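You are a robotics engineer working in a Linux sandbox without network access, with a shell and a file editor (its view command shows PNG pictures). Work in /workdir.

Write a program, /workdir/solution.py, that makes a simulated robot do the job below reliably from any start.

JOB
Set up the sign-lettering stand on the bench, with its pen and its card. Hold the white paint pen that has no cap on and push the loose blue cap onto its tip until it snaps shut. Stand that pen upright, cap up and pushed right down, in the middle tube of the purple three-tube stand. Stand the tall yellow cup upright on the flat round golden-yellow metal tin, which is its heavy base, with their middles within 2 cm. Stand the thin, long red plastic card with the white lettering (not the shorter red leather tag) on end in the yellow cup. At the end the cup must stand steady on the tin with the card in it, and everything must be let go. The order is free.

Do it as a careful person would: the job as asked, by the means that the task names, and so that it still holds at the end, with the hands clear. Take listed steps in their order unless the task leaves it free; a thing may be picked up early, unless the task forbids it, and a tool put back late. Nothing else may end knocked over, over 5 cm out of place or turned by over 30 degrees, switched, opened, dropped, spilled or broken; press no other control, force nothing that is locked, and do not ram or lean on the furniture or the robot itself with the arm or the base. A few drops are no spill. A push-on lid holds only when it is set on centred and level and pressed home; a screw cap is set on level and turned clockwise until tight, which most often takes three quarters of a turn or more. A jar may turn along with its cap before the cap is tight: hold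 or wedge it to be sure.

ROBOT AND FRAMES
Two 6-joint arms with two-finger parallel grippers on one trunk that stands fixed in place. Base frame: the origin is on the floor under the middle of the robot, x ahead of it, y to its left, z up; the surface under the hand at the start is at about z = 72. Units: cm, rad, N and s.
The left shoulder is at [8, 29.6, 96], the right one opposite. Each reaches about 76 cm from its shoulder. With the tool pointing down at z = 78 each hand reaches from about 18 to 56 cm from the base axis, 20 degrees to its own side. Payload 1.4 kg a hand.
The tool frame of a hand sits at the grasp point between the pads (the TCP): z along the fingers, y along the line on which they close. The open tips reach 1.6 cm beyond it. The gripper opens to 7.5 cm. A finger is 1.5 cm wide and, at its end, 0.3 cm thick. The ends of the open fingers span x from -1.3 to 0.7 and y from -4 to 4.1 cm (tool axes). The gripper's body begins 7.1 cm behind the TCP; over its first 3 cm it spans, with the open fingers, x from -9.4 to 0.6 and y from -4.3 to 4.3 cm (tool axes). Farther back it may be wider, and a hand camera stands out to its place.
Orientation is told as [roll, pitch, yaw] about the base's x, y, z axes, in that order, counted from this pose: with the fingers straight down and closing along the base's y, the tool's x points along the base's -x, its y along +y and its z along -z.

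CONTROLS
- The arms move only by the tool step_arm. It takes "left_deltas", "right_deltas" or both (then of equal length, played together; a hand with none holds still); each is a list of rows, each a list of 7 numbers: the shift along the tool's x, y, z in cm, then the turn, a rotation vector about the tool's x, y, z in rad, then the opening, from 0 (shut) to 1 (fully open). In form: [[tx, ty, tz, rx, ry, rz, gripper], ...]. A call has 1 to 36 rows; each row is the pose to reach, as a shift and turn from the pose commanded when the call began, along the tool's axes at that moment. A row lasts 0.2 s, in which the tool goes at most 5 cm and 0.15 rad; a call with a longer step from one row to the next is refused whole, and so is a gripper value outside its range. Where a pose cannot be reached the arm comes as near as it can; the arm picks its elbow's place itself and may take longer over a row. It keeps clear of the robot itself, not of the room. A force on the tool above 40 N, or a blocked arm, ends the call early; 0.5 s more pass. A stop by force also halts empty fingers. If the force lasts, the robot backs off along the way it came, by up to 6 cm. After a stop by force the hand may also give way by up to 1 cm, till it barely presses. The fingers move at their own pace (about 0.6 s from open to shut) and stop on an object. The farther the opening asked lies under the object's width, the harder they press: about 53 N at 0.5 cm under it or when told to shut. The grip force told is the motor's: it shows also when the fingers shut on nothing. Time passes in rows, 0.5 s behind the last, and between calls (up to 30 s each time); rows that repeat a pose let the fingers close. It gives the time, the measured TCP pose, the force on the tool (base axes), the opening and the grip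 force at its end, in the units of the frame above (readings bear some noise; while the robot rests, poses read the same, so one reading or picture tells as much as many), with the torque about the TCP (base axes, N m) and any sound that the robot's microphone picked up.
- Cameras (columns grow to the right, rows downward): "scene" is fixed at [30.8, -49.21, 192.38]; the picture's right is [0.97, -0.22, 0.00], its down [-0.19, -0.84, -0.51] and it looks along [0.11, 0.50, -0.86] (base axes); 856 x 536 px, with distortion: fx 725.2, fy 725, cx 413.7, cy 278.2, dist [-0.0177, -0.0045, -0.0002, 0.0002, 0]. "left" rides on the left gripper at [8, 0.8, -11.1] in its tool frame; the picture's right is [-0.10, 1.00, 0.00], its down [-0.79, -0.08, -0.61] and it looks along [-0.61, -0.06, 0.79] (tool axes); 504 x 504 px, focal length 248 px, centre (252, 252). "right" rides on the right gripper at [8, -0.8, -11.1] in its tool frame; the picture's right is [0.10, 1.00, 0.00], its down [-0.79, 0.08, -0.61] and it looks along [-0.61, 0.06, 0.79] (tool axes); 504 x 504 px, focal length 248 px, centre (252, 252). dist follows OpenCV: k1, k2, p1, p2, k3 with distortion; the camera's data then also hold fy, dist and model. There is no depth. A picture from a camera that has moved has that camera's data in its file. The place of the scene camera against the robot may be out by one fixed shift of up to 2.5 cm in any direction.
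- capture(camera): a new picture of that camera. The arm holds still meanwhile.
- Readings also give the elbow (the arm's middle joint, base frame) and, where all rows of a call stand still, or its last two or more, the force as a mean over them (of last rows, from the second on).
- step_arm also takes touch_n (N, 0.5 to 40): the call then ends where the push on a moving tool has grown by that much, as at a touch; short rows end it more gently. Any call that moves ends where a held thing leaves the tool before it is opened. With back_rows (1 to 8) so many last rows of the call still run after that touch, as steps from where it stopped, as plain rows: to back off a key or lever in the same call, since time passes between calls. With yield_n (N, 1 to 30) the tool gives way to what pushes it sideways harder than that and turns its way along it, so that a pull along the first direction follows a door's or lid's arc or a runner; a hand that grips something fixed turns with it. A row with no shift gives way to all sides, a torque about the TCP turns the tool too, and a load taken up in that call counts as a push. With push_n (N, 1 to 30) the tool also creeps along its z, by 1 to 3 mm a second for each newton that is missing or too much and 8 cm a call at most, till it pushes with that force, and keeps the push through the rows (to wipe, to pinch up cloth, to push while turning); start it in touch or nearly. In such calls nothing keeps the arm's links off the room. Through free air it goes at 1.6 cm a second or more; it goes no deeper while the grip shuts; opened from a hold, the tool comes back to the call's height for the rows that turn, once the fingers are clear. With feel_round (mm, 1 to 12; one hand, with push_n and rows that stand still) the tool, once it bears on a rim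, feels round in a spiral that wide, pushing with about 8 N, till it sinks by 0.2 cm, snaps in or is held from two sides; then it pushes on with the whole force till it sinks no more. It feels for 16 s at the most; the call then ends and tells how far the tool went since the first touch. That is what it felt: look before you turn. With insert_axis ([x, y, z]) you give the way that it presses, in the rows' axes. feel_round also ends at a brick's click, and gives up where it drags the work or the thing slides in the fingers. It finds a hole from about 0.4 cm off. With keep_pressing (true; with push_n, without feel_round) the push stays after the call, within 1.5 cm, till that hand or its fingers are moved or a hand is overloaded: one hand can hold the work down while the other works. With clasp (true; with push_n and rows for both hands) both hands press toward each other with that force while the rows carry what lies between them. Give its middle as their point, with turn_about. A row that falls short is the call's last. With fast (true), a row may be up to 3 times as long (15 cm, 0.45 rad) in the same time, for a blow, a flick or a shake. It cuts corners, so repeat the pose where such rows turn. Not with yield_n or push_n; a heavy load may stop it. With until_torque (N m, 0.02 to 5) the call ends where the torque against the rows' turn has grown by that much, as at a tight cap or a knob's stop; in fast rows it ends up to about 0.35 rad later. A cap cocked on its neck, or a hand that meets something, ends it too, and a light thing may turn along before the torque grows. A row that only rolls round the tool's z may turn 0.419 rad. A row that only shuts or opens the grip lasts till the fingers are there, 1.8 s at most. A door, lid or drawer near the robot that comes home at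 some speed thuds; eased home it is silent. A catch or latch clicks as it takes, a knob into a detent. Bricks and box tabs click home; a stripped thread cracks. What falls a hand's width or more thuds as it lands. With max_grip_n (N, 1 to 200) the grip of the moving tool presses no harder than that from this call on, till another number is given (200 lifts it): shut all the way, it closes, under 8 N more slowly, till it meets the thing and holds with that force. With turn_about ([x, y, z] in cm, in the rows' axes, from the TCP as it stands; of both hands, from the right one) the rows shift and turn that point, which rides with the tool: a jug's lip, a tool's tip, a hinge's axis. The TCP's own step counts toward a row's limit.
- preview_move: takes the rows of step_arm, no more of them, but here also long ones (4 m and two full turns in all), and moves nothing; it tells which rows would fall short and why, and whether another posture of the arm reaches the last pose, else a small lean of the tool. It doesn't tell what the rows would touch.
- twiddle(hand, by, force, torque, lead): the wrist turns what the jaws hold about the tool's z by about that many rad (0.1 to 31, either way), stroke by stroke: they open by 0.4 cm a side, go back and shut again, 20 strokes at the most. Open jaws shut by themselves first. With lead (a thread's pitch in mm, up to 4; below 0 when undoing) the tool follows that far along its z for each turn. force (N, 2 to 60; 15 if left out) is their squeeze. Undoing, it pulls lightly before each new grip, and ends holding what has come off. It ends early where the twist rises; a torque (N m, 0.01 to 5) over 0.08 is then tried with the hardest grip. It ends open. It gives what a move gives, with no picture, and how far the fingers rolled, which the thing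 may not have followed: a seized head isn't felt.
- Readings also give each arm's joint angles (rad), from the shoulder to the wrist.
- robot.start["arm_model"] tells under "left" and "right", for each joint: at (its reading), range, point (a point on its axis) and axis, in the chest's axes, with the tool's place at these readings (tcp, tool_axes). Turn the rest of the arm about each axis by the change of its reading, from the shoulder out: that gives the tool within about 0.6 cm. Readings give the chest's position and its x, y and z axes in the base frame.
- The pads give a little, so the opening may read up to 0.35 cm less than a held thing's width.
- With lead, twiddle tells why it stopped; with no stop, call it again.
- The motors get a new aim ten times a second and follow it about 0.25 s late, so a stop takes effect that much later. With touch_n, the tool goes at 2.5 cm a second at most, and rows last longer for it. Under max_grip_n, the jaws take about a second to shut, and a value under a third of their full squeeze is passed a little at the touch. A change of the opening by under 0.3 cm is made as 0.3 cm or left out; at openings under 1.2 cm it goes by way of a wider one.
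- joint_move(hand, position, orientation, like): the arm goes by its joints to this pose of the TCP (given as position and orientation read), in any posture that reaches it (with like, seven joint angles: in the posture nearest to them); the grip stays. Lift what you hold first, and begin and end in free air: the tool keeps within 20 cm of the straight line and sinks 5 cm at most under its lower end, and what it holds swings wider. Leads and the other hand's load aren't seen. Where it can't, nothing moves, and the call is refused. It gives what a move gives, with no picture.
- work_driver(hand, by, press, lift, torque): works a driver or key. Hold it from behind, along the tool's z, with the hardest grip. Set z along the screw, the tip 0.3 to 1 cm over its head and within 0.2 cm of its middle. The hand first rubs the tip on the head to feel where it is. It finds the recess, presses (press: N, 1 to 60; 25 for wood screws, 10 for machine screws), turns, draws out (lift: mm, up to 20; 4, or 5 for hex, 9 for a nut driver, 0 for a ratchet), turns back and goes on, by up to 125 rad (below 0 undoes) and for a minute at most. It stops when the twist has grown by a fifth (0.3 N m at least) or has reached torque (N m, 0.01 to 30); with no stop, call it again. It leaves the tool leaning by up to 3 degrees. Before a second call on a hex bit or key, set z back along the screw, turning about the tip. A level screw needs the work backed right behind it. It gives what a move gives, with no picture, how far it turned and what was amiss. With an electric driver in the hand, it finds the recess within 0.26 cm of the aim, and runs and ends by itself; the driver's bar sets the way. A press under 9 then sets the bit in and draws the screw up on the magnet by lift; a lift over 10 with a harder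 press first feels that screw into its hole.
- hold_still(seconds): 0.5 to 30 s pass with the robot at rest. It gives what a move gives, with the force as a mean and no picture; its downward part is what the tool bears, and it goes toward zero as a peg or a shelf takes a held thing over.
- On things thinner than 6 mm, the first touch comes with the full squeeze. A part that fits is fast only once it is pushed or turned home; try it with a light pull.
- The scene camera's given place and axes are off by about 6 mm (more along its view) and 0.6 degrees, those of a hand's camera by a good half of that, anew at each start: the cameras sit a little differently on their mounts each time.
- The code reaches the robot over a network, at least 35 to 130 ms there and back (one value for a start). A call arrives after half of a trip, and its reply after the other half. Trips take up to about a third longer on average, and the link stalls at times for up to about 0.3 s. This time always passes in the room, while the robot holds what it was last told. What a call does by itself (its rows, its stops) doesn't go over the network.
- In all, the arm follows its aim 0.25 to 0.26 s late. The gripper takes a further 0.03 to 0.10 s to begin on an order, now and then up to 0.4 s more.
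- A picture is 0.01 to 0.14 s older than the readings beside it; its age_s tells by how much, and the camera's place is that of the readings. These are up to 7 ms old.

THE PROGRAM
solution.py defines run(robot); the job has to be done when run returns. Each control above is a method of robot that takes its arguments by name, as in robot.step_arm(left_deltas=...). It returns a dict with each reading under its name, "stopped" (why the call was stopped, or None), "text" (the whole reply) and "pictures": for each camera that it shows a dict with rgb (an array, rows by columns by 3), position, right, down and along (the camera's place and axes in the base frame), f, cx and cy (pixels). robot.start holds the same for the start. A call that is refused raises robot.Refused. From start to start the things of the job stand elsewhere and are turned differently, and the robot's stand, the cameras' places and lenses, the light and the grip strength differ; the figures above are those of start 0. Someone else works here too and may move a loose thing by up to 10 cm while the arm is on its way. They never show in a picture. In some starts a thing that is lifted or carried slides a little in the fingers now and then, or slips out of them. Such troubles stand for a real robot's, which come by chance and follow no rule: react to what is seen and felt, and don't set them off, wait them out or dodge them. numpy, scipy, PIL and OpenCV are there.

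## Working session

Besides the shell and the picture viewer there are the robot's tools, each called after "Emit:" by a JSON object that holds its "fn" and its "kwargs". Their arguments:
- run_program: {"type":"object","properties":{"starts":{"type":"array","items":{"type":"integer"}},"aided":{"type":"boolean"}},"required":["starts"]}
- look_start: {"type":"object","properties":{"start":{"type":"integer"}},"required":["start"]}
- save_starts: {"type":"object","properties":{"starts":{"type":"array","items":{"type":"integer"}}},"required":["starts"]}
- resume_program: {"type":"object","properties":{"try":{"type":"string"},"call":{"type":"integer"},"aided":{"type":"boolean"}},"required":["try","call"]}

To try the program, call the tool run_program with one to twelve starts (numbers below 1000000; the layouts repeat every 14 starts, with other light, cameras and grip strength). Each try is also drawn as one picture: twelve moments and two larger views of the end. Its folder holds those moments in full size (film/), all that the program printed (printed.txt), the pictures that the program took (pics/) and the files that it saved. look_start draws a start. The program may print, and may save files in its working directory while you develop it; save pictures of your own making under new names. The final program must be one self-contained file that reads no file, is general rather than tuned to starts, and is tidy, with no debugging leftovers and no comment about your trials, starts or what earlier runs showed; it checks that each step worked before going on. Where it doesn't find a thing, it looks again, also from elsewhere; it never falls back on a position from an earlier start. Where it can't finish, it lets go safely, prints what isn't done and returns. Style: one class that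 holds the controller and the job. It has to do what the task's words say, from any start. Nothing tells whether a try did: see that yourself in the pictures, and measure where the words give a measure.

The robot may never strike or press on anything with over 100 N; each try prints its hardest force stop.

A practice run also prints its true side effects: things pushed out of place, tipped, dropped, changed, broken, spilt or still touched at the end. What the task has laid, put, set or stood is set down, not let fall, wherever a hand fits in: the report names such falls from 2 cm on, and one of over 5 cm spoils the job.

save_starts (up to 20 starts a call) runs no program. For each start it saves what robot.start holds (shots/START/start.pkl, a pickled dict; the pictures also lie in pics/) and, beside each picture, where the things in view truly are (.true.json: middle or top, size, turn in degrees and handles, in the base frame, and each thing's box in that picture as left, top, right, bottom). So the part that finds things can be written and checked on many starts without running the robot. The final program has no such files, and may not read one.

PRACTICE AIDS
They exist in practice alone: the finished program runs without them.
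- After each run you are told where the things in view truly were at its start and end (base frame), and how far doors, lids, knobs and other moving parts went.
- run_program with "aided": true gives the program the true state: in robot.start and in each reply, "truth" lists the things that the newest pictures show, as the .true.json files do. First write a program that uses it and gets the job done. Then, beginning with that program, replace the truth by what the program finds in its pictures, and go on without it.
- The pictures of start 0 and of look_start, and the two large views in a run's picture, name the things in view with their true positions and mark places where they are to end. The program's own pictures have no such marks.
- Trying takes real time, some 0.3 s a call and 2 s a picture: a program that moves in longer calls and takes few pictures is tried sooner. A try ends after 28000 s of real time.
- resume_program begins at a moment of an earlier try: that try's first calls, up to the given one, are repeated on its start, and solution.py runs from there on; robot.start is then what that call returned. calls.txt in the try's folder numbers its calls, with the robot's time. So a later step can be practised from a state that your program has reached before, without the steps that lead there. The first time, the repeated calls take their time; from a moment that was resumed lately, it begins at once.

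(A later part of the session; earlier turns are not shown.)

Emit:
{"fn": "run_program", "kwargs": {"starts": [5000,5001,5002,5003,5004,5005,5006,5007,5008,5009,5010,5011], "aided": false}}

```text
start 5000: the program ran to its end; ended at 298 s after 188 calls; force stops 0; side effects: none; picture: runs/031_start5000/film.png
truly, at the start (base frame, cm): paint pen middle [50.1, -9.9, 72.8], turned 91.0 degrees; paint pen stand middle well top [54.0, 10.0, 72.8], turned 0.0 degrees; pen cup middle [50.1, 28.3, 76.5], turned 107.0 degrees; wax tin middle [49.1, -1.5, 73.0], turned -80.0 degrees; colour swatch middle [38.4, 27.7, 72.2], turned 103.0 degrees; pen tub top [50.1, 28.3, 72.4], turned 107.0 degrees; wheeled stand middle [10.5, 299.0, 33.7], turned 0.0 degrees; paint pen cap middle [48.0, -28.0, 74.0], turned 0.0 degrees; paint pen stand middle [54.0, 10.0, 74.4], turned 0.0 degrees; badge front middle [61.2, -48.5, 72.3], turned -88.0 degrees; badge back middle [61.2, -40.0, 72.3], turned -88.0 degrees; leather key tag middle [63.0, -58.0, 72.2], turned -88.0 degrees; printed vase middle [65.1, 27.1, 76.5], turned 20.0 degrees; ball bearing middle [60.5, -28.5, 72.3], turned -92.0 degrees; badge front middle [68.0, -47.0, 72.3], turned -95.0 degrees; paint pot cap middle [67.5, 12.5, 77.2], turned -92.0 degrees
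truly, at the end (base frame, cm): paint pen middle [54.0, 10.0, 78.9], turned 107.0 degrees; paint pen stand middle well top [54.0, 10.0, 72.8], turned 0.0 degrees; pen cup middle [49.4, -1.6, 78.5], turned 77.0 degrees; wax tin middle [49.1, -1.5, 73.0], turned -81.0 degrees; colour swatch middle [48.9, -1.9, 78.1], turned -45.0 degrees; pen tub top [49.4, -1.6, 74.4], turned 77.0 degrees; wheeled stand middle [10.5, 299.0, 33.7], turned 0.0 degrees; paint pen cap middle [54.0, 10.0, 84.3], turned 55.0 degrees; paint pen stand middle [54.0, 10.0, 74.4], turned 0.0 degrees; ball bearing middle [60.5, -28.5, 72.3], turned -92.0 degrees; idler wheel middle [61.2, -20.0, 72.9], turned -88.0 degrees; printed vase middle [65.1, 27.1, 76.5], turned 20.0 degrees; game turret middle [54.0, 50.0, 74.8], turned -95.0 degrees; badge back middle [61.2, -40.0, 72.3], turned -88.0 degrees; ball bearing middle [64.5, -30.0, 72.3], turned -88.0 degrees; printed vase middle [65.2, 38.0, 76.5], turned 0.0 degrees
truly, parts that move: bench scale tare button slides from 0 (shut) to 3 (open) mm: -0 at the start, -0 to -0 on the way, -0 at the end; insert press power switch turns from 0 (shut) to 24 (open) degrees: -0 at the start, -0 to -0 on the way, -0 at the end
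The sign-lettering stand is set up.

start 5001: the program ran to its end; ended at 284 s after 187 calls; force stops 0; side effects: none; picture: runs/031_start5001/film.png
truly, at the start (base frame, cm): paint pen middle [50.1, -14.9, 72.8], turned 91.0 degrees; paint pen stand middle well top [54.0, 5.0, 72.8], turned 0.0 degrees; pen cup middle [46.4, 26.4, 76.5], turned 45.0 degrees; wax tin middle [47.6, -7.4, 73.0], turned -102.0 degrees; colour swatch middle [37.1, 28.0, 72.2], turned -87.0 degrees; pen tub top [46.4, 26.4, 72.4], turned 45.0 degrees; paint pen cap middle [48.0, -33.0, 74.0], turned 0.0 degrees; paint pen stand middle [54.0, 5.0, 74.4], turned 0.0 degrees; printed vase middle [65.1, 22.1, 76.5], turned 20.0 degrees; brass insert middle [60.5, -10.5, 72.6], turned -92.0 degrees; printed vase middle [65.2, 33.0, 76.5], turned 0.0 degrees; game turret middle [54.0, 45.0, 74.8], turned -95.0 degrees; printed mount middle [61.0, -3.5, 72.9], turned -88.0 degrees; idler wheel middle [61.2, -25.0, 72.9], turned -88.0 degrees; brass insert middle [64.0, -12.5, 72.6], turned -88.0 degrees; game turret middle [48.0, 51.0, 74.8], turned -88.0 degrees
truly, at the end (base frame, cm): paint pen middle [53.9, 5.1, 78.9], turned 101.0 degrees; paint pen stand middle well top [54.0, 5.0, 72.8], turned 0.0 degrees; pen cup middle [47.8, -7.5, 78.5], turned 12.0 degrees; wax tin middle [47.6, -7.4, 73.0], turned -102.0 degrees; colour swatch middle [48.2, -7.4, 78.1], turned -117.0 degrees; pen tub top [47.8, -7.5, 74.4], turned 12.0 degrees; paint pen cap middle [53.9, 5.1, 84.3], turned 45.0 degrees; game turret middle [54.0, 45.0, 74.8], turned -95.0 degrees; game turret middle [48.0, 51.0, 74.8], turned -88.0 degrees; idler wheel middle [61.2,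 -25.0, 72.9], turned -88.0 degrees; ball bearing middle [60.5, -33.5, 72.3], turned -92.0 degrees; paint pen stand middle [54.0, 5.0, 74.4], turned 0.0 degrees; printed vase middle [65.1, 22.1, 76.5], turned 20.0 degrees; printed vase middle [65.2, 33.0, 76.5], turned 0.0 degrees; brass insert middle [60.5, -10.5, 72.6], turned -92.0 degrees; ball bearing middle [64.5, -35.0, 72.3], turned -88.0 degrees
truly, parts that move: bench scale tare button slides from 0 (shut) to 3 (open) mm: -0 at the start, -0 to -0 on the way, -0 at the end; insert press power switch turns from 0 (shut) to 24 (open) degrees: -0 at the start, -0 to -0 on the way, -0 at the end
The sign-lettering stand is set up.

start 5002: the program ran to its end; ended at 307 s after 199 calls; force stops 0; side effects: none; picture: runs/031_start5002/film.png
truly, at the start (base frame, cm): paint pen middle [45.1, -14.9, 72.8], turned 91.0 degrees; paint pen stand middle well top [49.0, 5.0, 72.8], turned 0.0 degrees; pen cup middle [44.7, 31.1, 76.5], turned 170.0 degrees; wax tin middle [39.8, -5.8, 73.0], turned 32.0 degrees; colour swatch middle [50.9, 15.9, 72.2], turned -42.0 degrees; wheeled stand middle [5.5, 294.0, 33.7], turned 0.0 degrees; paint pen cap middle [43.0, -33.0, 74.0], turned 0.0 degrees; paint pen stand middle [49.0, 5.0, 74.4], turned 0.0 degrees; badge back middle [56.2, -45.0, 72.3], turned -88.0 degrees; printed vase middle [60.1, 22.1, 76.5], turned 20.0 degrees; ball bearing middle [55.5, -33.5, 72.3], turned -92.0 degrees; paint pot cap middle [62.5, 7.5, 77.2], turned -92.0 degrees; badge front middle [56.2, -53.5, 72.3], turned -88.0 degrees; printed mount middle [56.0, -3.5, 72.9], turned -88.0 degrees; paint pot middle [62.5, 7.5, 74.7], turned -92.0 degrees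; ball bearing middle [59.5, -35.0, 72.3], turned -88.0 degrees
truly, at the end (base frame, cm): paint pen middle [48.9, 5.0, 78.9], turned 94.0 degrees; paint pen stand middle well top [49.0, 5.0, 72.8], turned 0.0 degrees; pen cup middle [39.7, -6.0, 78.5], turned 120.0 degrees; wax tin middle [39.8, -5.8, 73.0], turned 32.0 degrees; colour swatch middle [40.0, -5.8, 78.1], turned -52.0 degrees; pen tub top [39.7, -6.0, 74.4], turned 120.0 degrees; wheeled stand middle [5.5, 294.0, 33.7], turned 0.0 degrees; paint pen cap middle [48.9, 5.0, 84.3], turned -3.0 degrees; game turret middle [49.0, 45.0, 74.8], turned -95.0 degrees; idler wheel middle [56.2, -25.0, 72.9], turned -88.0 degrees; ball bearing middle [55.5, -33.5, 72.3], turned -92.0 degrees; game turret middle [43.0, 51.0, 74.8], turned -88.0 degrees; printed vase middle [60.1, 22.1, 76.5], turned 20.0 degrees; printed vase middle [60.2, 33.0, 76.5], turned 0.0 degrees; paint pen stand middle [49.0, 5.0, 74.4], turned 0.0 degrees; brass insert middle [55.5, -10.5, 72.6], turned -92.0 degrees
truly, parts that move: bench scale tare button slides from 0 (shut) to 3 (open) mm: -0 at the start, -0 to -0 on the way, -0 at the end; insert press power switch turns from 0 (shut) to 24 (open) degrees: -0 at the start, -0 to -0 on the way, -0 at the end; bench scale power switch turns from 0 (shut) to 24 (open) degrees: -0 at the start, -0 to -0 on the way, -0 at the end
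The sign-lettering stand is set up.

start 5003: the program ran to its end; ended at 293 s after 192 calls; force stops 0; side effects: none; picture: runs/031_start5003/film.png
truly, at the start (base frame, cm): paint pen middle [50.1, -9.9, 72.8], turned 91.0 degrees; paint pen stand middle well top [54.0, 10.0, 72.8], turned 0.0 degrees; pen cup middle [53.1, 32.0, 76.5], turned -138.0 degrees; wax tin middle [49.8, -1.3, 73.0], turned 98.0 degrees; colour swatch middle [37.4, 13.6, 72.2], turned -18.0 degrees; wheeled stand middle [10.5, 299.0, 33.7], turned 0.0 degrees; paint pen cap middle [48.0, -28.0, 74.0], turned 0.0 degrees; badge front middle [61.2, -48.5, 72.3], turned -88.0 degrees; badge back middle [61.2, -40.0, 72.3], turned -88.0 degrees; paint pen stand middle [54.0, 10.0, 74.4], turned 0.0 degrees; leather key tag middle [63.0, -58.0, 72.2], turned -88.0 degrees; ball bearing middle [60.5, -28.5, 72.3], turned -92.0 degrees; badge front middle [68.0, -47.0, 72.3], turned -95.0 degrees; badge back middle [68.0, -39.0, 72.3], turned -95.0 degrees; leather key tag middle [68.0, -57.5, 72.2], turned -95.0 degrees; ball bearing middle [64.5, -30.0, 72.3], turned -88.0 degrees
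truly, at the end (base frame, cm): paint pen middle [54.1, 9.9, 78.9], turned 106.0 degrees; paint pen stand middle well top [54.0, 10.0, 72.8], turned 0.0 degrees; pen cup middle [49.7, -1.4, 78.5], turned -171.0 degrees; wax tin middle [49.8, -1.3, 73.0], turned 97.0 degrees; colour swatch middle [49.7, -1.3, 78.1], turned 51.0 degrees; pen tub top [49.7, -1.4, 74.4], turned -171.0 degrees; wheeled stand middle [10.5, 299.0, 33.7], turned 0.0 degrees; paint pen cap middle [54.1, 9.9, 84.3], turned 51.0 degrees; paint pen stand middle [54.0, 10.0, 74.4], turned 0.0 degrees; ball bearing middle [60.5, -28.5, 72.3], turned -92.0 degrees; idler wheel middle [61.2, -20.0, 72.9], turned -88.0 degrees; printed vase middle [65.1, 27.1, 76.5], turned 20.0 degrees; game turret middle [54.0, 50.0, 74.8], turned -95.0 degrees; badge back middle [61.2, -40.0, 72.3], turned -88.0 degrees; ball bearing middle [64.5, -30.0, 72.3], turned -88.0 degrees; printed vase middle [65.2, 38.0, 76.5], turned 0.0 degrees
truly, parts that move: insert press power switch turns from 0 (shut) to 24 (open) degrees: -0 at the start, -0 to -0 on the way, -0 at the end; bench scale tare button slides from 0 (shut) to 3 (open) mm: -0 at the start, -0 to -0 on the way, -0 at the end
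The sign-lettering stand is set up.

start 5004: the program ran to its end; ended at 308 s after 202 calls; force stops 0; side effects: none; picture: runs/031_start5004/film.png
truly, at the start (base frame, cm): paint pen middle [55.1, -4.9, 72.8], turned 91.0 degrees; paint pen stand middle well top [59.0, 15.0, 72.8], turned 0.0 degrees; pen cup middle [58.6, 28.3, 76.5], turned -162.0 degrees; wax tin middle [53.0, 4.6, 73.0], turned -16.0 degrees; colour swatch middle [45.5, 21.5, 72.2], turned -70.0 degrees; wheeled stand middle [15.5, 304.0, 33.7], turned 0.0 degrees; paint pen stand middle [59.0, 15.0, 74.4], turned 0.0 degrees; printed vase middle [70.1, 32.1, 76.5], turned 20.0 degrees; game turret middle [59.0, 55.0, 74.8], turned -95.0 degrees; printed vase middle [70.2, 43.0, 76.5], turned 0.0 degrees; game turret middle [53.0, 61.0, 74.8], turned -88.0 degrees; paint pot cap middle [72.5, 17.5, 77.2], turned -92.0 degrees; paint pot middle [72.5, 17.5, 74.7], turned -92.0 degrees; toy rocket middle [68.0, 57.0, 75.7], turned -95.0 degrees; bench scale tare button middle [77.6, 30.3, 75.6], slid to -0.0 (shut 0.0, open 0.3); paint pen cap middle [53.0, -23.0, 74.0], turned 0.0 degrees
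truly, at the end (base frame, cm): paint pen middle [59.1, 15.0, 78.9], turned 109.0 degrees; paint pen stand middle well top [59.0, 15.0, 72.8], turned 0.0 degrees; pen cup middle [52.6, 4.1, 78.5], turned 163.0 degrees; wax tin middle [53.0, 4.6, 73.0], turned -16.0 degrees; colour swatch middle [53.3, 4.7, 78.1], turned -62.0 degrees; pen tub top [52.6, 4.1, 74.4], turned 163.0 degrees; wheeled stand middle [15.5, 304.0, 33.7], turned 0.0 degrees; paint pen cap middle [59.1, 15.0, 84.3], turned -19.0 degrees; paint pen stand middle [59.0, 15.0, 74.4], turned 0.0 degrees; ball bearing middle [65.5, -23.5, 72.3], turned -92.0 degrees; badge back middle [66.2, -35.0, 72.3], turned -88.0 degrees; idler wheel middle [66.2, -15.0, 72.9], turned -88.0 degrees; printed vase middle [70.1, 32.1, 76.5], turned 20.0 degrees; ball bearing middle [69.5, -25.0, 72.3], turned -88.0 degrees; badge front middle [66.2, -43.5, 72.3], turned -88.0 degrees; paint pot cap middle [72.5, 17.5, 77.2], turned -92.0 degrees
truly, parts that move: bench scale tare button slides from 0 (shut) to 3 (open) mm: -0 at the start, -0 to -0 on the way, -0 at the end; insert press power switch turns from 0 (shut) to 24 (open) degrees: -0 at the start, -0 to -0 on the way, -0 at the end
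The sign-lettering stand is set up.

start 5005: the program ran to its end; ended at 326 s after 214 calls; force stops 0; side effects: none; picture: runs/031_start5005/film.png
truly, at the start (base frame, cm): paint pen middle [55.1, -9.9, 72.8], turned 91.0 degrees; paint pen stand middle well top [59.0, 10.0, 72.8], turned 0.0 degrees; pen cup middle [60.0, 28.0, 76.5], turned 74.0 degrees; wax tin middle [48.8, -1.7, 73.0], turned 16.0 degrees; colour swatch middle [56.9, 19.0, 72.2], turned 158.0 degrees; pen tub top [60.0, 28.0, 72.4], turned 74.0 degrees; wheeled stand middle [15.5, 299.0, 33.7], turned 0.0 degrees; paint pen stand middle [59.0, 10.0, 74.4], turned 0.0 degrees; paint pen cap middle [53.0, -28.0, 74.0], turned 0.0 degrees; printed vase middle [70.1, 27.1, 76.5], turned 20.0 degrees; paint pot cap middle [72.5, 12.5, 77.2], turned -92.0 degrees; printed mount middle [66.0, 1.5, 72.9], turned -88.0 degrees; game turret middle [59.0, 50.0, 74.8], turned -95.0 degrees; paint pot middle [72.5, 12.5, 74.7], turned -92.0 degrees; printed vase middle [70.2, 38.0, 76.5], turned 0.0 degrees
truly, at the end (base frame, cm): paint pen middle [59.3, 9.9, 78.9], turned 107.0 degrees; paint pen stand middle well top [59.0, 10.0, 72.8], turned 0.0 degrees; pen cup middle [48.6, -2.1, 78.5], turned 42.0 degrees; wax tin middle [48.8, -1.7, 73.0], turned 16.0 degrees; colour swatch middle [49.0, -1.8, 78.1], turned 134.0 degrees; pen tub top [48.6, -2.1, 74.4], turned 42.0 degrees; wheeled stand middle [15.5, 299.0, 33.7], turned 0.0 degrees; paint pen cap middle [59.3, 9.9, 84.3], turned -26.0 degrees; paint pen stand middle [59.0, 10.0, 74.4], turned 0.0 degrees; ball bearing middle [65.5, -28.5, 72.3], turned -92.0 degrees; idler wheel middle [66.2, -20.0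, 72.9], turned -88.0 degrees; game turret middle [59.0, 50.0, 74.8], turned -95.0 degrees; printed vase middle [70.1, 27.1, 76.5], turned 20.0 degrees; badge back middle [66.2, -40.0, 72.3], turned -88.0 degrees; ball bearing middle [69.5, -30.0, 72.3], turned -88.0 degrees; printed vase middle [70.2, 38.0, 76.5], turned 0.0 degrees
truly, parts that move: bench scale tare button slides from 0 (shut) to 3 (open) mm: -0 at the start, -0 to -0 on the way, -0 at the end; insert press power switch turns from 0 (shut) to 24 (open) degrees: -0 at the start, -0 to -0 on the way, -0 at the end
The sign-lettering stand is set up.

start 5006: the program ran to its end; ended at 295 s after 185 calls; force stops 0; side effects: none; picture: runs/031_start5006/film.png
truly, at the start (base frame, cm): paint pen middle [50.1, -9.9, 72.8], turned 91.0 degrees; paint pen stand middle well top [54.0, 10.0, 72.8], turned 0.0 degrees; pen cup middle [53.3, 34.9, 76.5], turned -71.0 degrees; wax tin middle [50.1, -0.8, 73.0], turned 130.0 degrees; colour swatch middle [40.8, 9.9, 72.2], turned 166.0 degrees; pen tub top [53.3, 34.9, 72.4], turned -71.0 degrees; paint pen cap middle [48.0, -28.0, 74.0], turned 0.0 degrees; paint pen stand middle [54.0, 10.0, 74.4], turned 0.0 degrees; badge front middle [61.2, -48.5, 72.3], turned -88.0 degrees; badge back middle [61.2, -40.0, 72.3], turned -88.0 degrees; leather key tag middle [63.0, -58.0, 72.2], turned -88.0 degrees; printed vase middle [65.1, 27.1, 76.5], turned 20.0 degrees; ball bearing middle [60.5, -28.5, 72.3], turned -92.0 degrees; badge front middle [68.0, -47.0, 72.3], turned -95.0 degrees; paint pot cap middle [67.5, 12.5, 77.2], turned -92.0 degrees; badge back middle [68.0, -39.0, 72.3], turned -95.0 degrees
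truly, at the end (base frame, cm): paint pen middle [54.0, 10.0, 78.9], turned 99.0 degrees; paint pen stand middle well top [54.0, 10.0, 72.8], turned 0.0 degrees; pen cup middle [47.6, -3.0, 78.5], turned -115.0 degrees; wax tin middle [47.8, -2.8, 73.0], turned 130.0 degrees; colour swatch middle [48.2, -2.7, 78.1], turned -59.0 degrees; pen tub top [47.6, -3.0, 74.4], turned -115.0 degrees; paint pen cap middle [54.0, 10.0, 84.3], turned 77.0 degrees; paint pen stand middle [54.0, 10.0, 74.4], turned 0.0 degrees; ball bearing middle [60.5, -28.5, 72.3], turned -92.0 degrees; idler wheel middle [61.2, -20.0, 72.9], turned -88.0 degrees; printed vase middle [65.1, 27.1, 76.5], turned 20.0 degrees; game turret middle [54.0, 50.0, 74.8], turned -95.0 degrees; badge back middle [61.2, -40.0, 72.3], turned -88.0 degrees; ball bearing middle [64.5, -30.0, 72.3], turned -88.0 degrees; printed vase middle [65.2, 38.0, 76.5], turned 0.0 degrees; game turret middle [48.0, 56.0, 74.8], turned -88.0 degrees
truly, parts that move: bench scale tare button slides from 0 (shut) to 3 (open) mm: -0 at the start, -0 to -0 on the way, -0 at the end; insert press power switch turns from 0 (shut) to 24 (open) degrees: -0 at the start, -0 to -0 on the way, -0 at the end
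The sign-lettering stand is set up.

start 5007: the program ran to its end; ended at 307 s after 191 calls; force stops 0; side effects: none; picture: runs/031_start5007/film.png
truly, at the start (base frame, cm): paint pen middle [50.1, -9.9, 72.8], turned 91.0 degrees; paint pen stand middle well top [54.0, 10.0, 72.8], turned 0.0 degrees; pen cup middle [50.2, 34.4, 76.5], turned 178.0 degrees; wax tin middle [50.4, -1.4, 73.0], turned -95.0 degrees; colour swatch middle [41.6, 33.0, 72.2], turned 156.0 degrees; wheeled stand middle [10.5, 299.0, 33.7], turned 0.0 degrees; paint pen cap middle [48.0, -28.0, 74.0], turned 0.0 degrees; badge front middle [61.2, -48.5, 72.3], turned -88.0 degrees; badge back middle [61.2, -40.0, 72.3], turned -88.0 degrees; leather key tag middle [63.0, -58.0, 72.2], turned -88.0 degrees; ball bearing middle [60.5, -28.5, 72.3], turned -92.0 degrees; brass eyelet middle [60.0, -66.5, 72.2], turned -88.0 degrees; badge front middle [68.0, -47.0, 72.3], turned -95.0 degrees; paint pen stand middle [54.0, 10.0, 74.4], turned 0.0 degrees; badge back middle [68.0, -39.0, 72.3], turned -95.0 degrees; ball bearing middle [64.5, -30.0, 72.3], turned -88.0 degrees
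truly, at the end (base frame, cm): paint pen middle [54.1, 9.8, 78.9], turned 98.0 degrees; paint pen stand middle well top [54.0, 10.0, 72.8], turned 0.0 degrees; pen cup middle [50.5, -1.4, 78.5], turned 130.0 degrees; wax tin middle [50.4, -1.4, 73.0], turned -95.0 degrees; colour swatch middle [50.2, -1.6, 78.1], turned -50.0 degrees; pen tub top [50.5, -1.4, 74.4], turned 130.0 degrees; wheeled stand middle [10.5, 299.0, 33.7], turned 0.0 degrees; paint pen cap middle [54.1, 9.8, 84.3], turned 16.0 degrees; paint pen stand middle [54.0, 10.0, 74.4], turned 0.0 degrees; ball bearing middle [60.5, -28.5, 72.3], turned -92.0 degrees; idler wheel middle [61.2, -20.0, 72.9], turned -88.0 degrees; printed vase middle [65.1, 27.1, 76.5], turned 20.0 degrees; game turret middle [54.0, 50.0, 74.8], turned -95.0 degrees; badge back middle [61.2, -40.0, 72.3], turned -88.0 degrees; ball bearing middle [64.5, -30.0, 72.3], turned -88.0 degrees; printed vase middle [65.2, 38.0, 76.5], turned 0.0 degrees
truly, parts that move: bench scale tare button slides from 0 (shut) to 3 (open) mm: -0 at the start, -0 to -0 on the way, -0 at the end; insert press power switch turns from 0 (shut) to 24 (open) degrees: -0 at the start, -0 to -0 on the way, -0 at the end; bench scale power switch turns from 0 (shut) to 24 (open) degrees: -0 at the start, -0 to -0 on the way, -0 at the end
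The sign-lettering stand is set up.

start 5008: the program ran to its end; ended at 301 s after 186 calls; force stops 0; side effects: none; picture: runs/031_start5008/film.png
truly, at the start (base frame, cm): paint pen middle [50.1, -4.9, 72.8], turned 91.0 degrees; paint pen stand middle well top [54.0, 15.0, 72.8], turned 0.0 degrees; pen cup middle [54.7, 37.6, 76.5], turned 121.0 degrees; wax tin middle [51.7, 2.9, 73.0], turned 72.0 degrees; colour swatch middle [40.6, 22.1, 72.2], turned 153.0 degrees; pen tub top [54.7, 37.6, 72.4], turned 121.0 degrees; wheeled stand middle [10.5, 304.0, 33.7], turned 0.0 degrees; paint pen cap middle [48.0, -23.0, 74.0], turned 0.0 degrees; paint pen stand middle [54.0, 15.0, 74.4], turned 0.0 degrees; badge front middle [61.2, -43.5, 72.3], turned -88.0 degrees; badge back middle [61.2, -35.0, 72.3], turned -88.0 degrees; printed vase middle [65.1, 32.1, 76.5], turned 20.0 degrees; ball bearing middle [60.5, -23.5, 72.3], turned -92.0 degrees; game turret middle [54.0, 55.0, 74.8], turned -95.0 degrees; paint pot cap middle [67.5, 17.5, 77.2], turned -92.0 degrees; printed vase middle [65.2, 43.0, 76.5], turned 0.0 degrees
truly, at the end (base frame, cm): paint pen middle [54.0, 14.9, 78.9], turned 106.0 degrees; paint pen stand middle well top [54.0, 15.0, 72.8], turned 0.0 degrees; pen cup middle [51.7, 2.8, 78.5], turned 75.0 degrees; wax tin middle [51.7, 2.9, 73.0], turned 72.0 degrees; colour swatch middle [51.7, 2.5, 78.2], turned 125.0 degrees; pen tub top [51.7, 2.8, 74.4], turned 75.0 degrees; wheeled stand middle [10.5, 304.0, 33.7], turned 0.0 degrees; paint pen cap middle [54.0, 14.9, 84.3], turned -5.0 degrees; paint pen stand middle [54.0, 15.0, 74.4], turned 0.0 degrees; ball bearing middle [60.5, -23.5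, 72.3], turned -92.0 degrees; idler wheel middle [61.2, -15.0, 72.9], turned -88.0 degrees; badge back middle [61.2, -35.0, 72.3], turned -88.0 degrees; printed vase middle [65.1, 32.1, 76.5], turned 20.0 degrees; ball bearing middle [64.5, -25.0, 72.3], turned -88.0 degrees; paint pot cap middle [67.5, 17.5, 77.2], turned -92.0 degrees; badge front middle [61.2, -43.5, 72.3], turned -88.0 degrees
truly, parts that move: bench scale tare button slides from 0 (shut) to 3 (open) mm: -0 at the start, -0 to -0 on the way, -0 at the end; insert press power switch turns from 0 (shut) to 24 (open) degrees: -0 at the start, -0 to -0 on the way, -0 at the end
The sign-lettering stand is set up.

start 5009: the program ran to its end; ended at 292 s after 177 calls; force stops 0; side effects: none; picture: runs/031_start5009/film.png
truly, at the start (base frame, cm): paint pen middle [45.1, -9.9, 72.8], turned 91.0 degrees; paint pen stand middle well top [49.0, 10.0, 72.8], turned 0.0 degrees; pen cup middle [43.4, 35.0, 76.5], turned 141.0 degrees; wax tin middle [39.7, -1.2, 73.0], turned -7.0 degrees; colour swatch middle [33.2, 18.6, 72.2], turned -166.0 degrees; wheeled stand middle [5.5, 299.0, 33.7], turned 0.0 degrees; paint pen cap middle [43.0, -28.0, 74.0], turned 0.0 degrees; printed vase middle [60.1, 27.1, 76.5], turned 20.0 degrees; brass insert middle [55.5, -5.5, 72.6], turned -92.0 degrees; game turret middle [49.0, 50.0, 74.8], turned -95.0 degrees; printed vase middle [60.2, 38.0, 76.5], turned 0.0 degrees; paint pen stand middle [49.0, 10.0, 74.4], turned 0.0 degrees; idler wheel middle [56.2, -20.0, 72.9], turned -88.0 degrees; printed mount middle [56.0, 1.5, 72.9], turned -88.0 degrees; brass insert middle [59.0, -7.5, 72.6], turned -88.0 degrees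; game turret middle [43.0, 56.0, 74.8], turned -88.0 degrees
truly, at the end (base frame, cm): paint pen middle [49.0, 9.9, 78.9], turned 103.0 degrees; paint pen stand middle well top [49.0, 10.0, 72.8], turned 0.0 degrees; pen cup middle [39.6, -1.4, 78.5], turned 89.0 degrees; wax tin middle [39.7, -1.2, 73.0], turned -8.0 degrees; colour swatch middle [39.7, -1.4, 78.1], turned 131.0 degrees; pen tub top [39.6, -1.4, 74.4], turned 89.0 degrees; wheeled stand middle [5.5, 299.0, 33.7], turned 0.0 degrees; paint pen cap middle [49.0, 9.9, 84.3], turned 130.0 degrees; paint pen stand middle [49.0, 10.0, 74.4], turned 0.0 degrees; ball bearing middle [55.5, -28.5, 72.3], turned -92.0 degrees; idler wheel middle [56.2, -20.0, 72.9], turned -88.0 degrees; printed vase middle [60.1, 27.1, 76.5], turned 20.0 degrees; ball bearing middle [59.5, -30.0, 72.3], turned -88.0 degrees; badge back middle [56.2, -40.0, 72.3], turned -88.0 degrees; printed vase middle [60.2, 38.0, 76.5], turned 0.0 degrees; game turret middle [49.0, 50.0, 74.8], turned -95.0 degrees
truly, parts that move: bench scale tare button slides from 0 (shut) to 3 (open) mm: -0 at the start, -0 to -0 on the way, -0 at the end; insert press power switch turns from 0 (shut) to 24 (open) degrees: -0 at the start, -0 to -0 on the way, -0 at the end; bench scale power switch turns from 0 (shut) to 24 (open) degrees: -0 at the start, -0 to -0 on the way, -0 at the end
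The sign-lettering stand is set up.

start 5010: the program ran to its end; ended at 324 s after 197 calls; force stops 0; side effects: none; picture: runs/031_start5010/film.png
truly, at the start (base frame, cm): paint pen middle [50.1, -9.9, 72.8], turned 91.0 degrees; paint pen stand middle well top [54.0, 10.0, 72.8], turned 0.0 degrees; pen cup middle [50.1, 34.8, 76.5], turned -50.0 degrees; wax tin middle [48.3, 0.3, 73.0], turned -102.0 degrees; colour swatch middle [39.8, 11.7, 72.2], turned 170.0 degrees; pen tub top [50.1, 34.8, 72.4], turned -50.0 degrees; wheeled stand middle [10.5, 299.0, 33.7], turned 0.0 degrees; paint pen cap middle [48.0, -28.0, 74.0], turned 0.0 degrees; paint pen stand middle [54.0, 10.0, 74.4], turned 0.0 degrees; brass insert middle [60.5, -5.5, 72.6], turned -92.0 degrees; idler wheel middle [61.2, -20.0, 72.9], turned -88.0 degrees; printed mount middle [61.0, 1.5, 72.9], turned -88.0 degrees; brass insert middle [64.0, -7.5, 72.6], turned -88.0 degrees; ball bearing middle [60.5, -28.5, 72.3], turned -92.0 degrees; brass insert middle [67.5, -6.0, 72.6], turned -95.0 degrees; idler wheel middle [68.0, -18.0, 72.9], turned -95.0 degrees
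truly, at the end (base frame, cm): paint pen middle [53.9, 10.0, 78.9], turned 104.0 degrees; paint pen stand middle well top [54.0, 10.0, 72.8], turned 0.0 degrees; pen cup middle [48.1, 0.4, 78.5], turned -95.0 degrees; wax tin middle [48.3, 0.3, 73.0], turned -102.0 degrees; colour swatch middle [48.4, 0.6, 78.1], turned 10.0 degrees; pen tub top [48.1, 0.4, 74.4], turned -95.0 degrees; wheeled stand middle [10.5, 299.0, 33.7], turned 0.0 degrees; paint pen cap middle [53.9, 10.0, 84.3], turned 84.0 degrees; paint pen stand middle [54.0, 10.0, 74.4], turned 0.0 degrees; ball bearing middle [60.5, -28.5, 72.3], turned -92.0 degrees; idler wheel middle [61.2, -20.0, 72.9], turned -88.0 degrees; printed vase middle [65.1, 27.1, 76.5], turned 20.0 degrees; game turret middle [54.0, 50.0, 74.8], turned -95.0 degrees; badge back middle [61.2, -40.0, 72.3], turned -88.0 degrees; ball bearing middle [64.5, -30.0, 72.3], turned -88.0 degrees; printed vase middle [65.2, 38.0, 76.5], turned 0.0 degrees
truly, parts that move: bench scale tare button slides from 0 (shut) to 3 (open) mm: -0 at the start, -0 to -0 on the way, -0 at the end; insert press power switch turns from 0 (shut) to 24 (open) degrees: -0 at the start, -0 to -0 on the way, -0 at the end
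The sign-lettering stand is set up.

start 5011: the program ran to its end; ended at 292 s after 186 calls; force stops 0; side effects: none; picture: runs/031_start5011/film.png
truly, at the start (base frame, cm): paint pen middle [50.1, -4.9, 72.8], turned 91.0 degrees; paint pen stand middle well top [54.0, 15.0, 72.8], turned 0.0 degrees; pen cup middle [46.4, 32.9, 76.5], turned -83.0 degrees; wax tin middle [49.2, 5.7, 73.0], turned -5.0 degrees; colour swatch middle [35.1, 18.8, 72.2], turned -111.0 degrees; wheeled stand middle [10.5, 304.0, 33.7], turned 0.0 degrees; badge front middle [61.2, -43.5, 72.3], turned -88.0 degrees; paint pen cap middle [48.0, -23.0, 74.0], turned 0.0 degrees; badge back middle [61.2, -35.0, 72.3], turned -88.0 degrees; leather key tag middle [63.0, -53.0, 72.2], turned -88.0 degrees; paint pen stand middle [54.0, 15.0, 74.4], turned 0.0 degrees; badge front middle [68.0, -42.0, 72.3], turned -95.0 degrees; leather key tag middle [68.0, -52.5, 72.2], turned -95.0 degrees; ball bearing middle [60.5, -23.5, 72.3], turned -92.0 degrees; badge back middle [68.0, -34.0, 72.3], turned -95.0 degrees; leather key tag middle [68.0, -61.0, 72.2], turned -92.0 degrees
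truly, at the end (base frame, cm): paint pen middle [53.9, 15.0, 78.9], turned 98.0 degrees; paint pen stand middle well top [54.0, 15.0, 72.8], turned 0.0 degrees; pen cup middle [49.0, 5.2, 78.5], turned -113.0 degrees; wax tin middle [49.2, 5.7, 73.0], turned -5.0 degrees; colour swatch middle [49.2, 5.2, 78.1], turned -83.0 degrees; pen tub top [49.0, 5.2, 74.4], turned -113.0 degrees; wheeled stand middle [10.5, 304.0, 33.7], turned 0.0 degrees; paint pen cap middle [53.9, 15.0, 84.3], turned -22.0 degrees; paint pen stand middle [54.0, 15.0, 74.4], turned 0.0 degrees; ball bearing middle [60.5, -23.5, 72.3], turned -92.0 degrees; badge back middle [61.2, -35.0, 72.3], turned -88.0 degrees; idler wheel middle [61.2, -15.0, 72.9], turned -88.0 degrees; printed vase middle [65.1, 32.1, 76.5], turned 20.0 degrees; ball bearing middle [64.5, -25.0, 72.3], turned -88.0 degrees; paint pot cap middle [67.5, 17.5, 77.2], turned -92.0 degrees; badge front middle [61.2, -43.5, 72.3], turned -88.0 degrees
truly, parts that move: bench scale tare button slides from 0 (shut) to 3 (open) mm: -0 at the start, -0 to -0 on the way, -0 at the end; insert press power switch turns from 0 (shut) to 24 (open) degrees: -0 at the start, -0 to -0 on the way, -0 at the end
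The sign-lettering stand is set up.
```

```bash
cd /workdir && cmp solution.py bak/sol_031.py && echo same && wc -l solution.py && ls runs | tail -15 && python -m py_compile solution.py && echo ok
```

```text
same
1452 solution.py
030_start4003
030_start4010
030_start4011
031_start5000
031_start5001
031_start5002
031_start5003
031_start5004
031_start5005
031_start5006
031_start5007
031_start5008
031_start5009
031_start5010
031_start5011
ok
```

```bash
cd /workdir && ls runs/031_start5005 runs/031_start5006 && cat runs/031_start5006/printed.txt
```

```text
runs/031_start5005:
calls.txt
film
film.png
pics
printed.txt
solution.py

runs/031_start5006:
calls.txt
film
film.png
pics
printed.txt
solution.py
The sign-lettering stand is set up.
```

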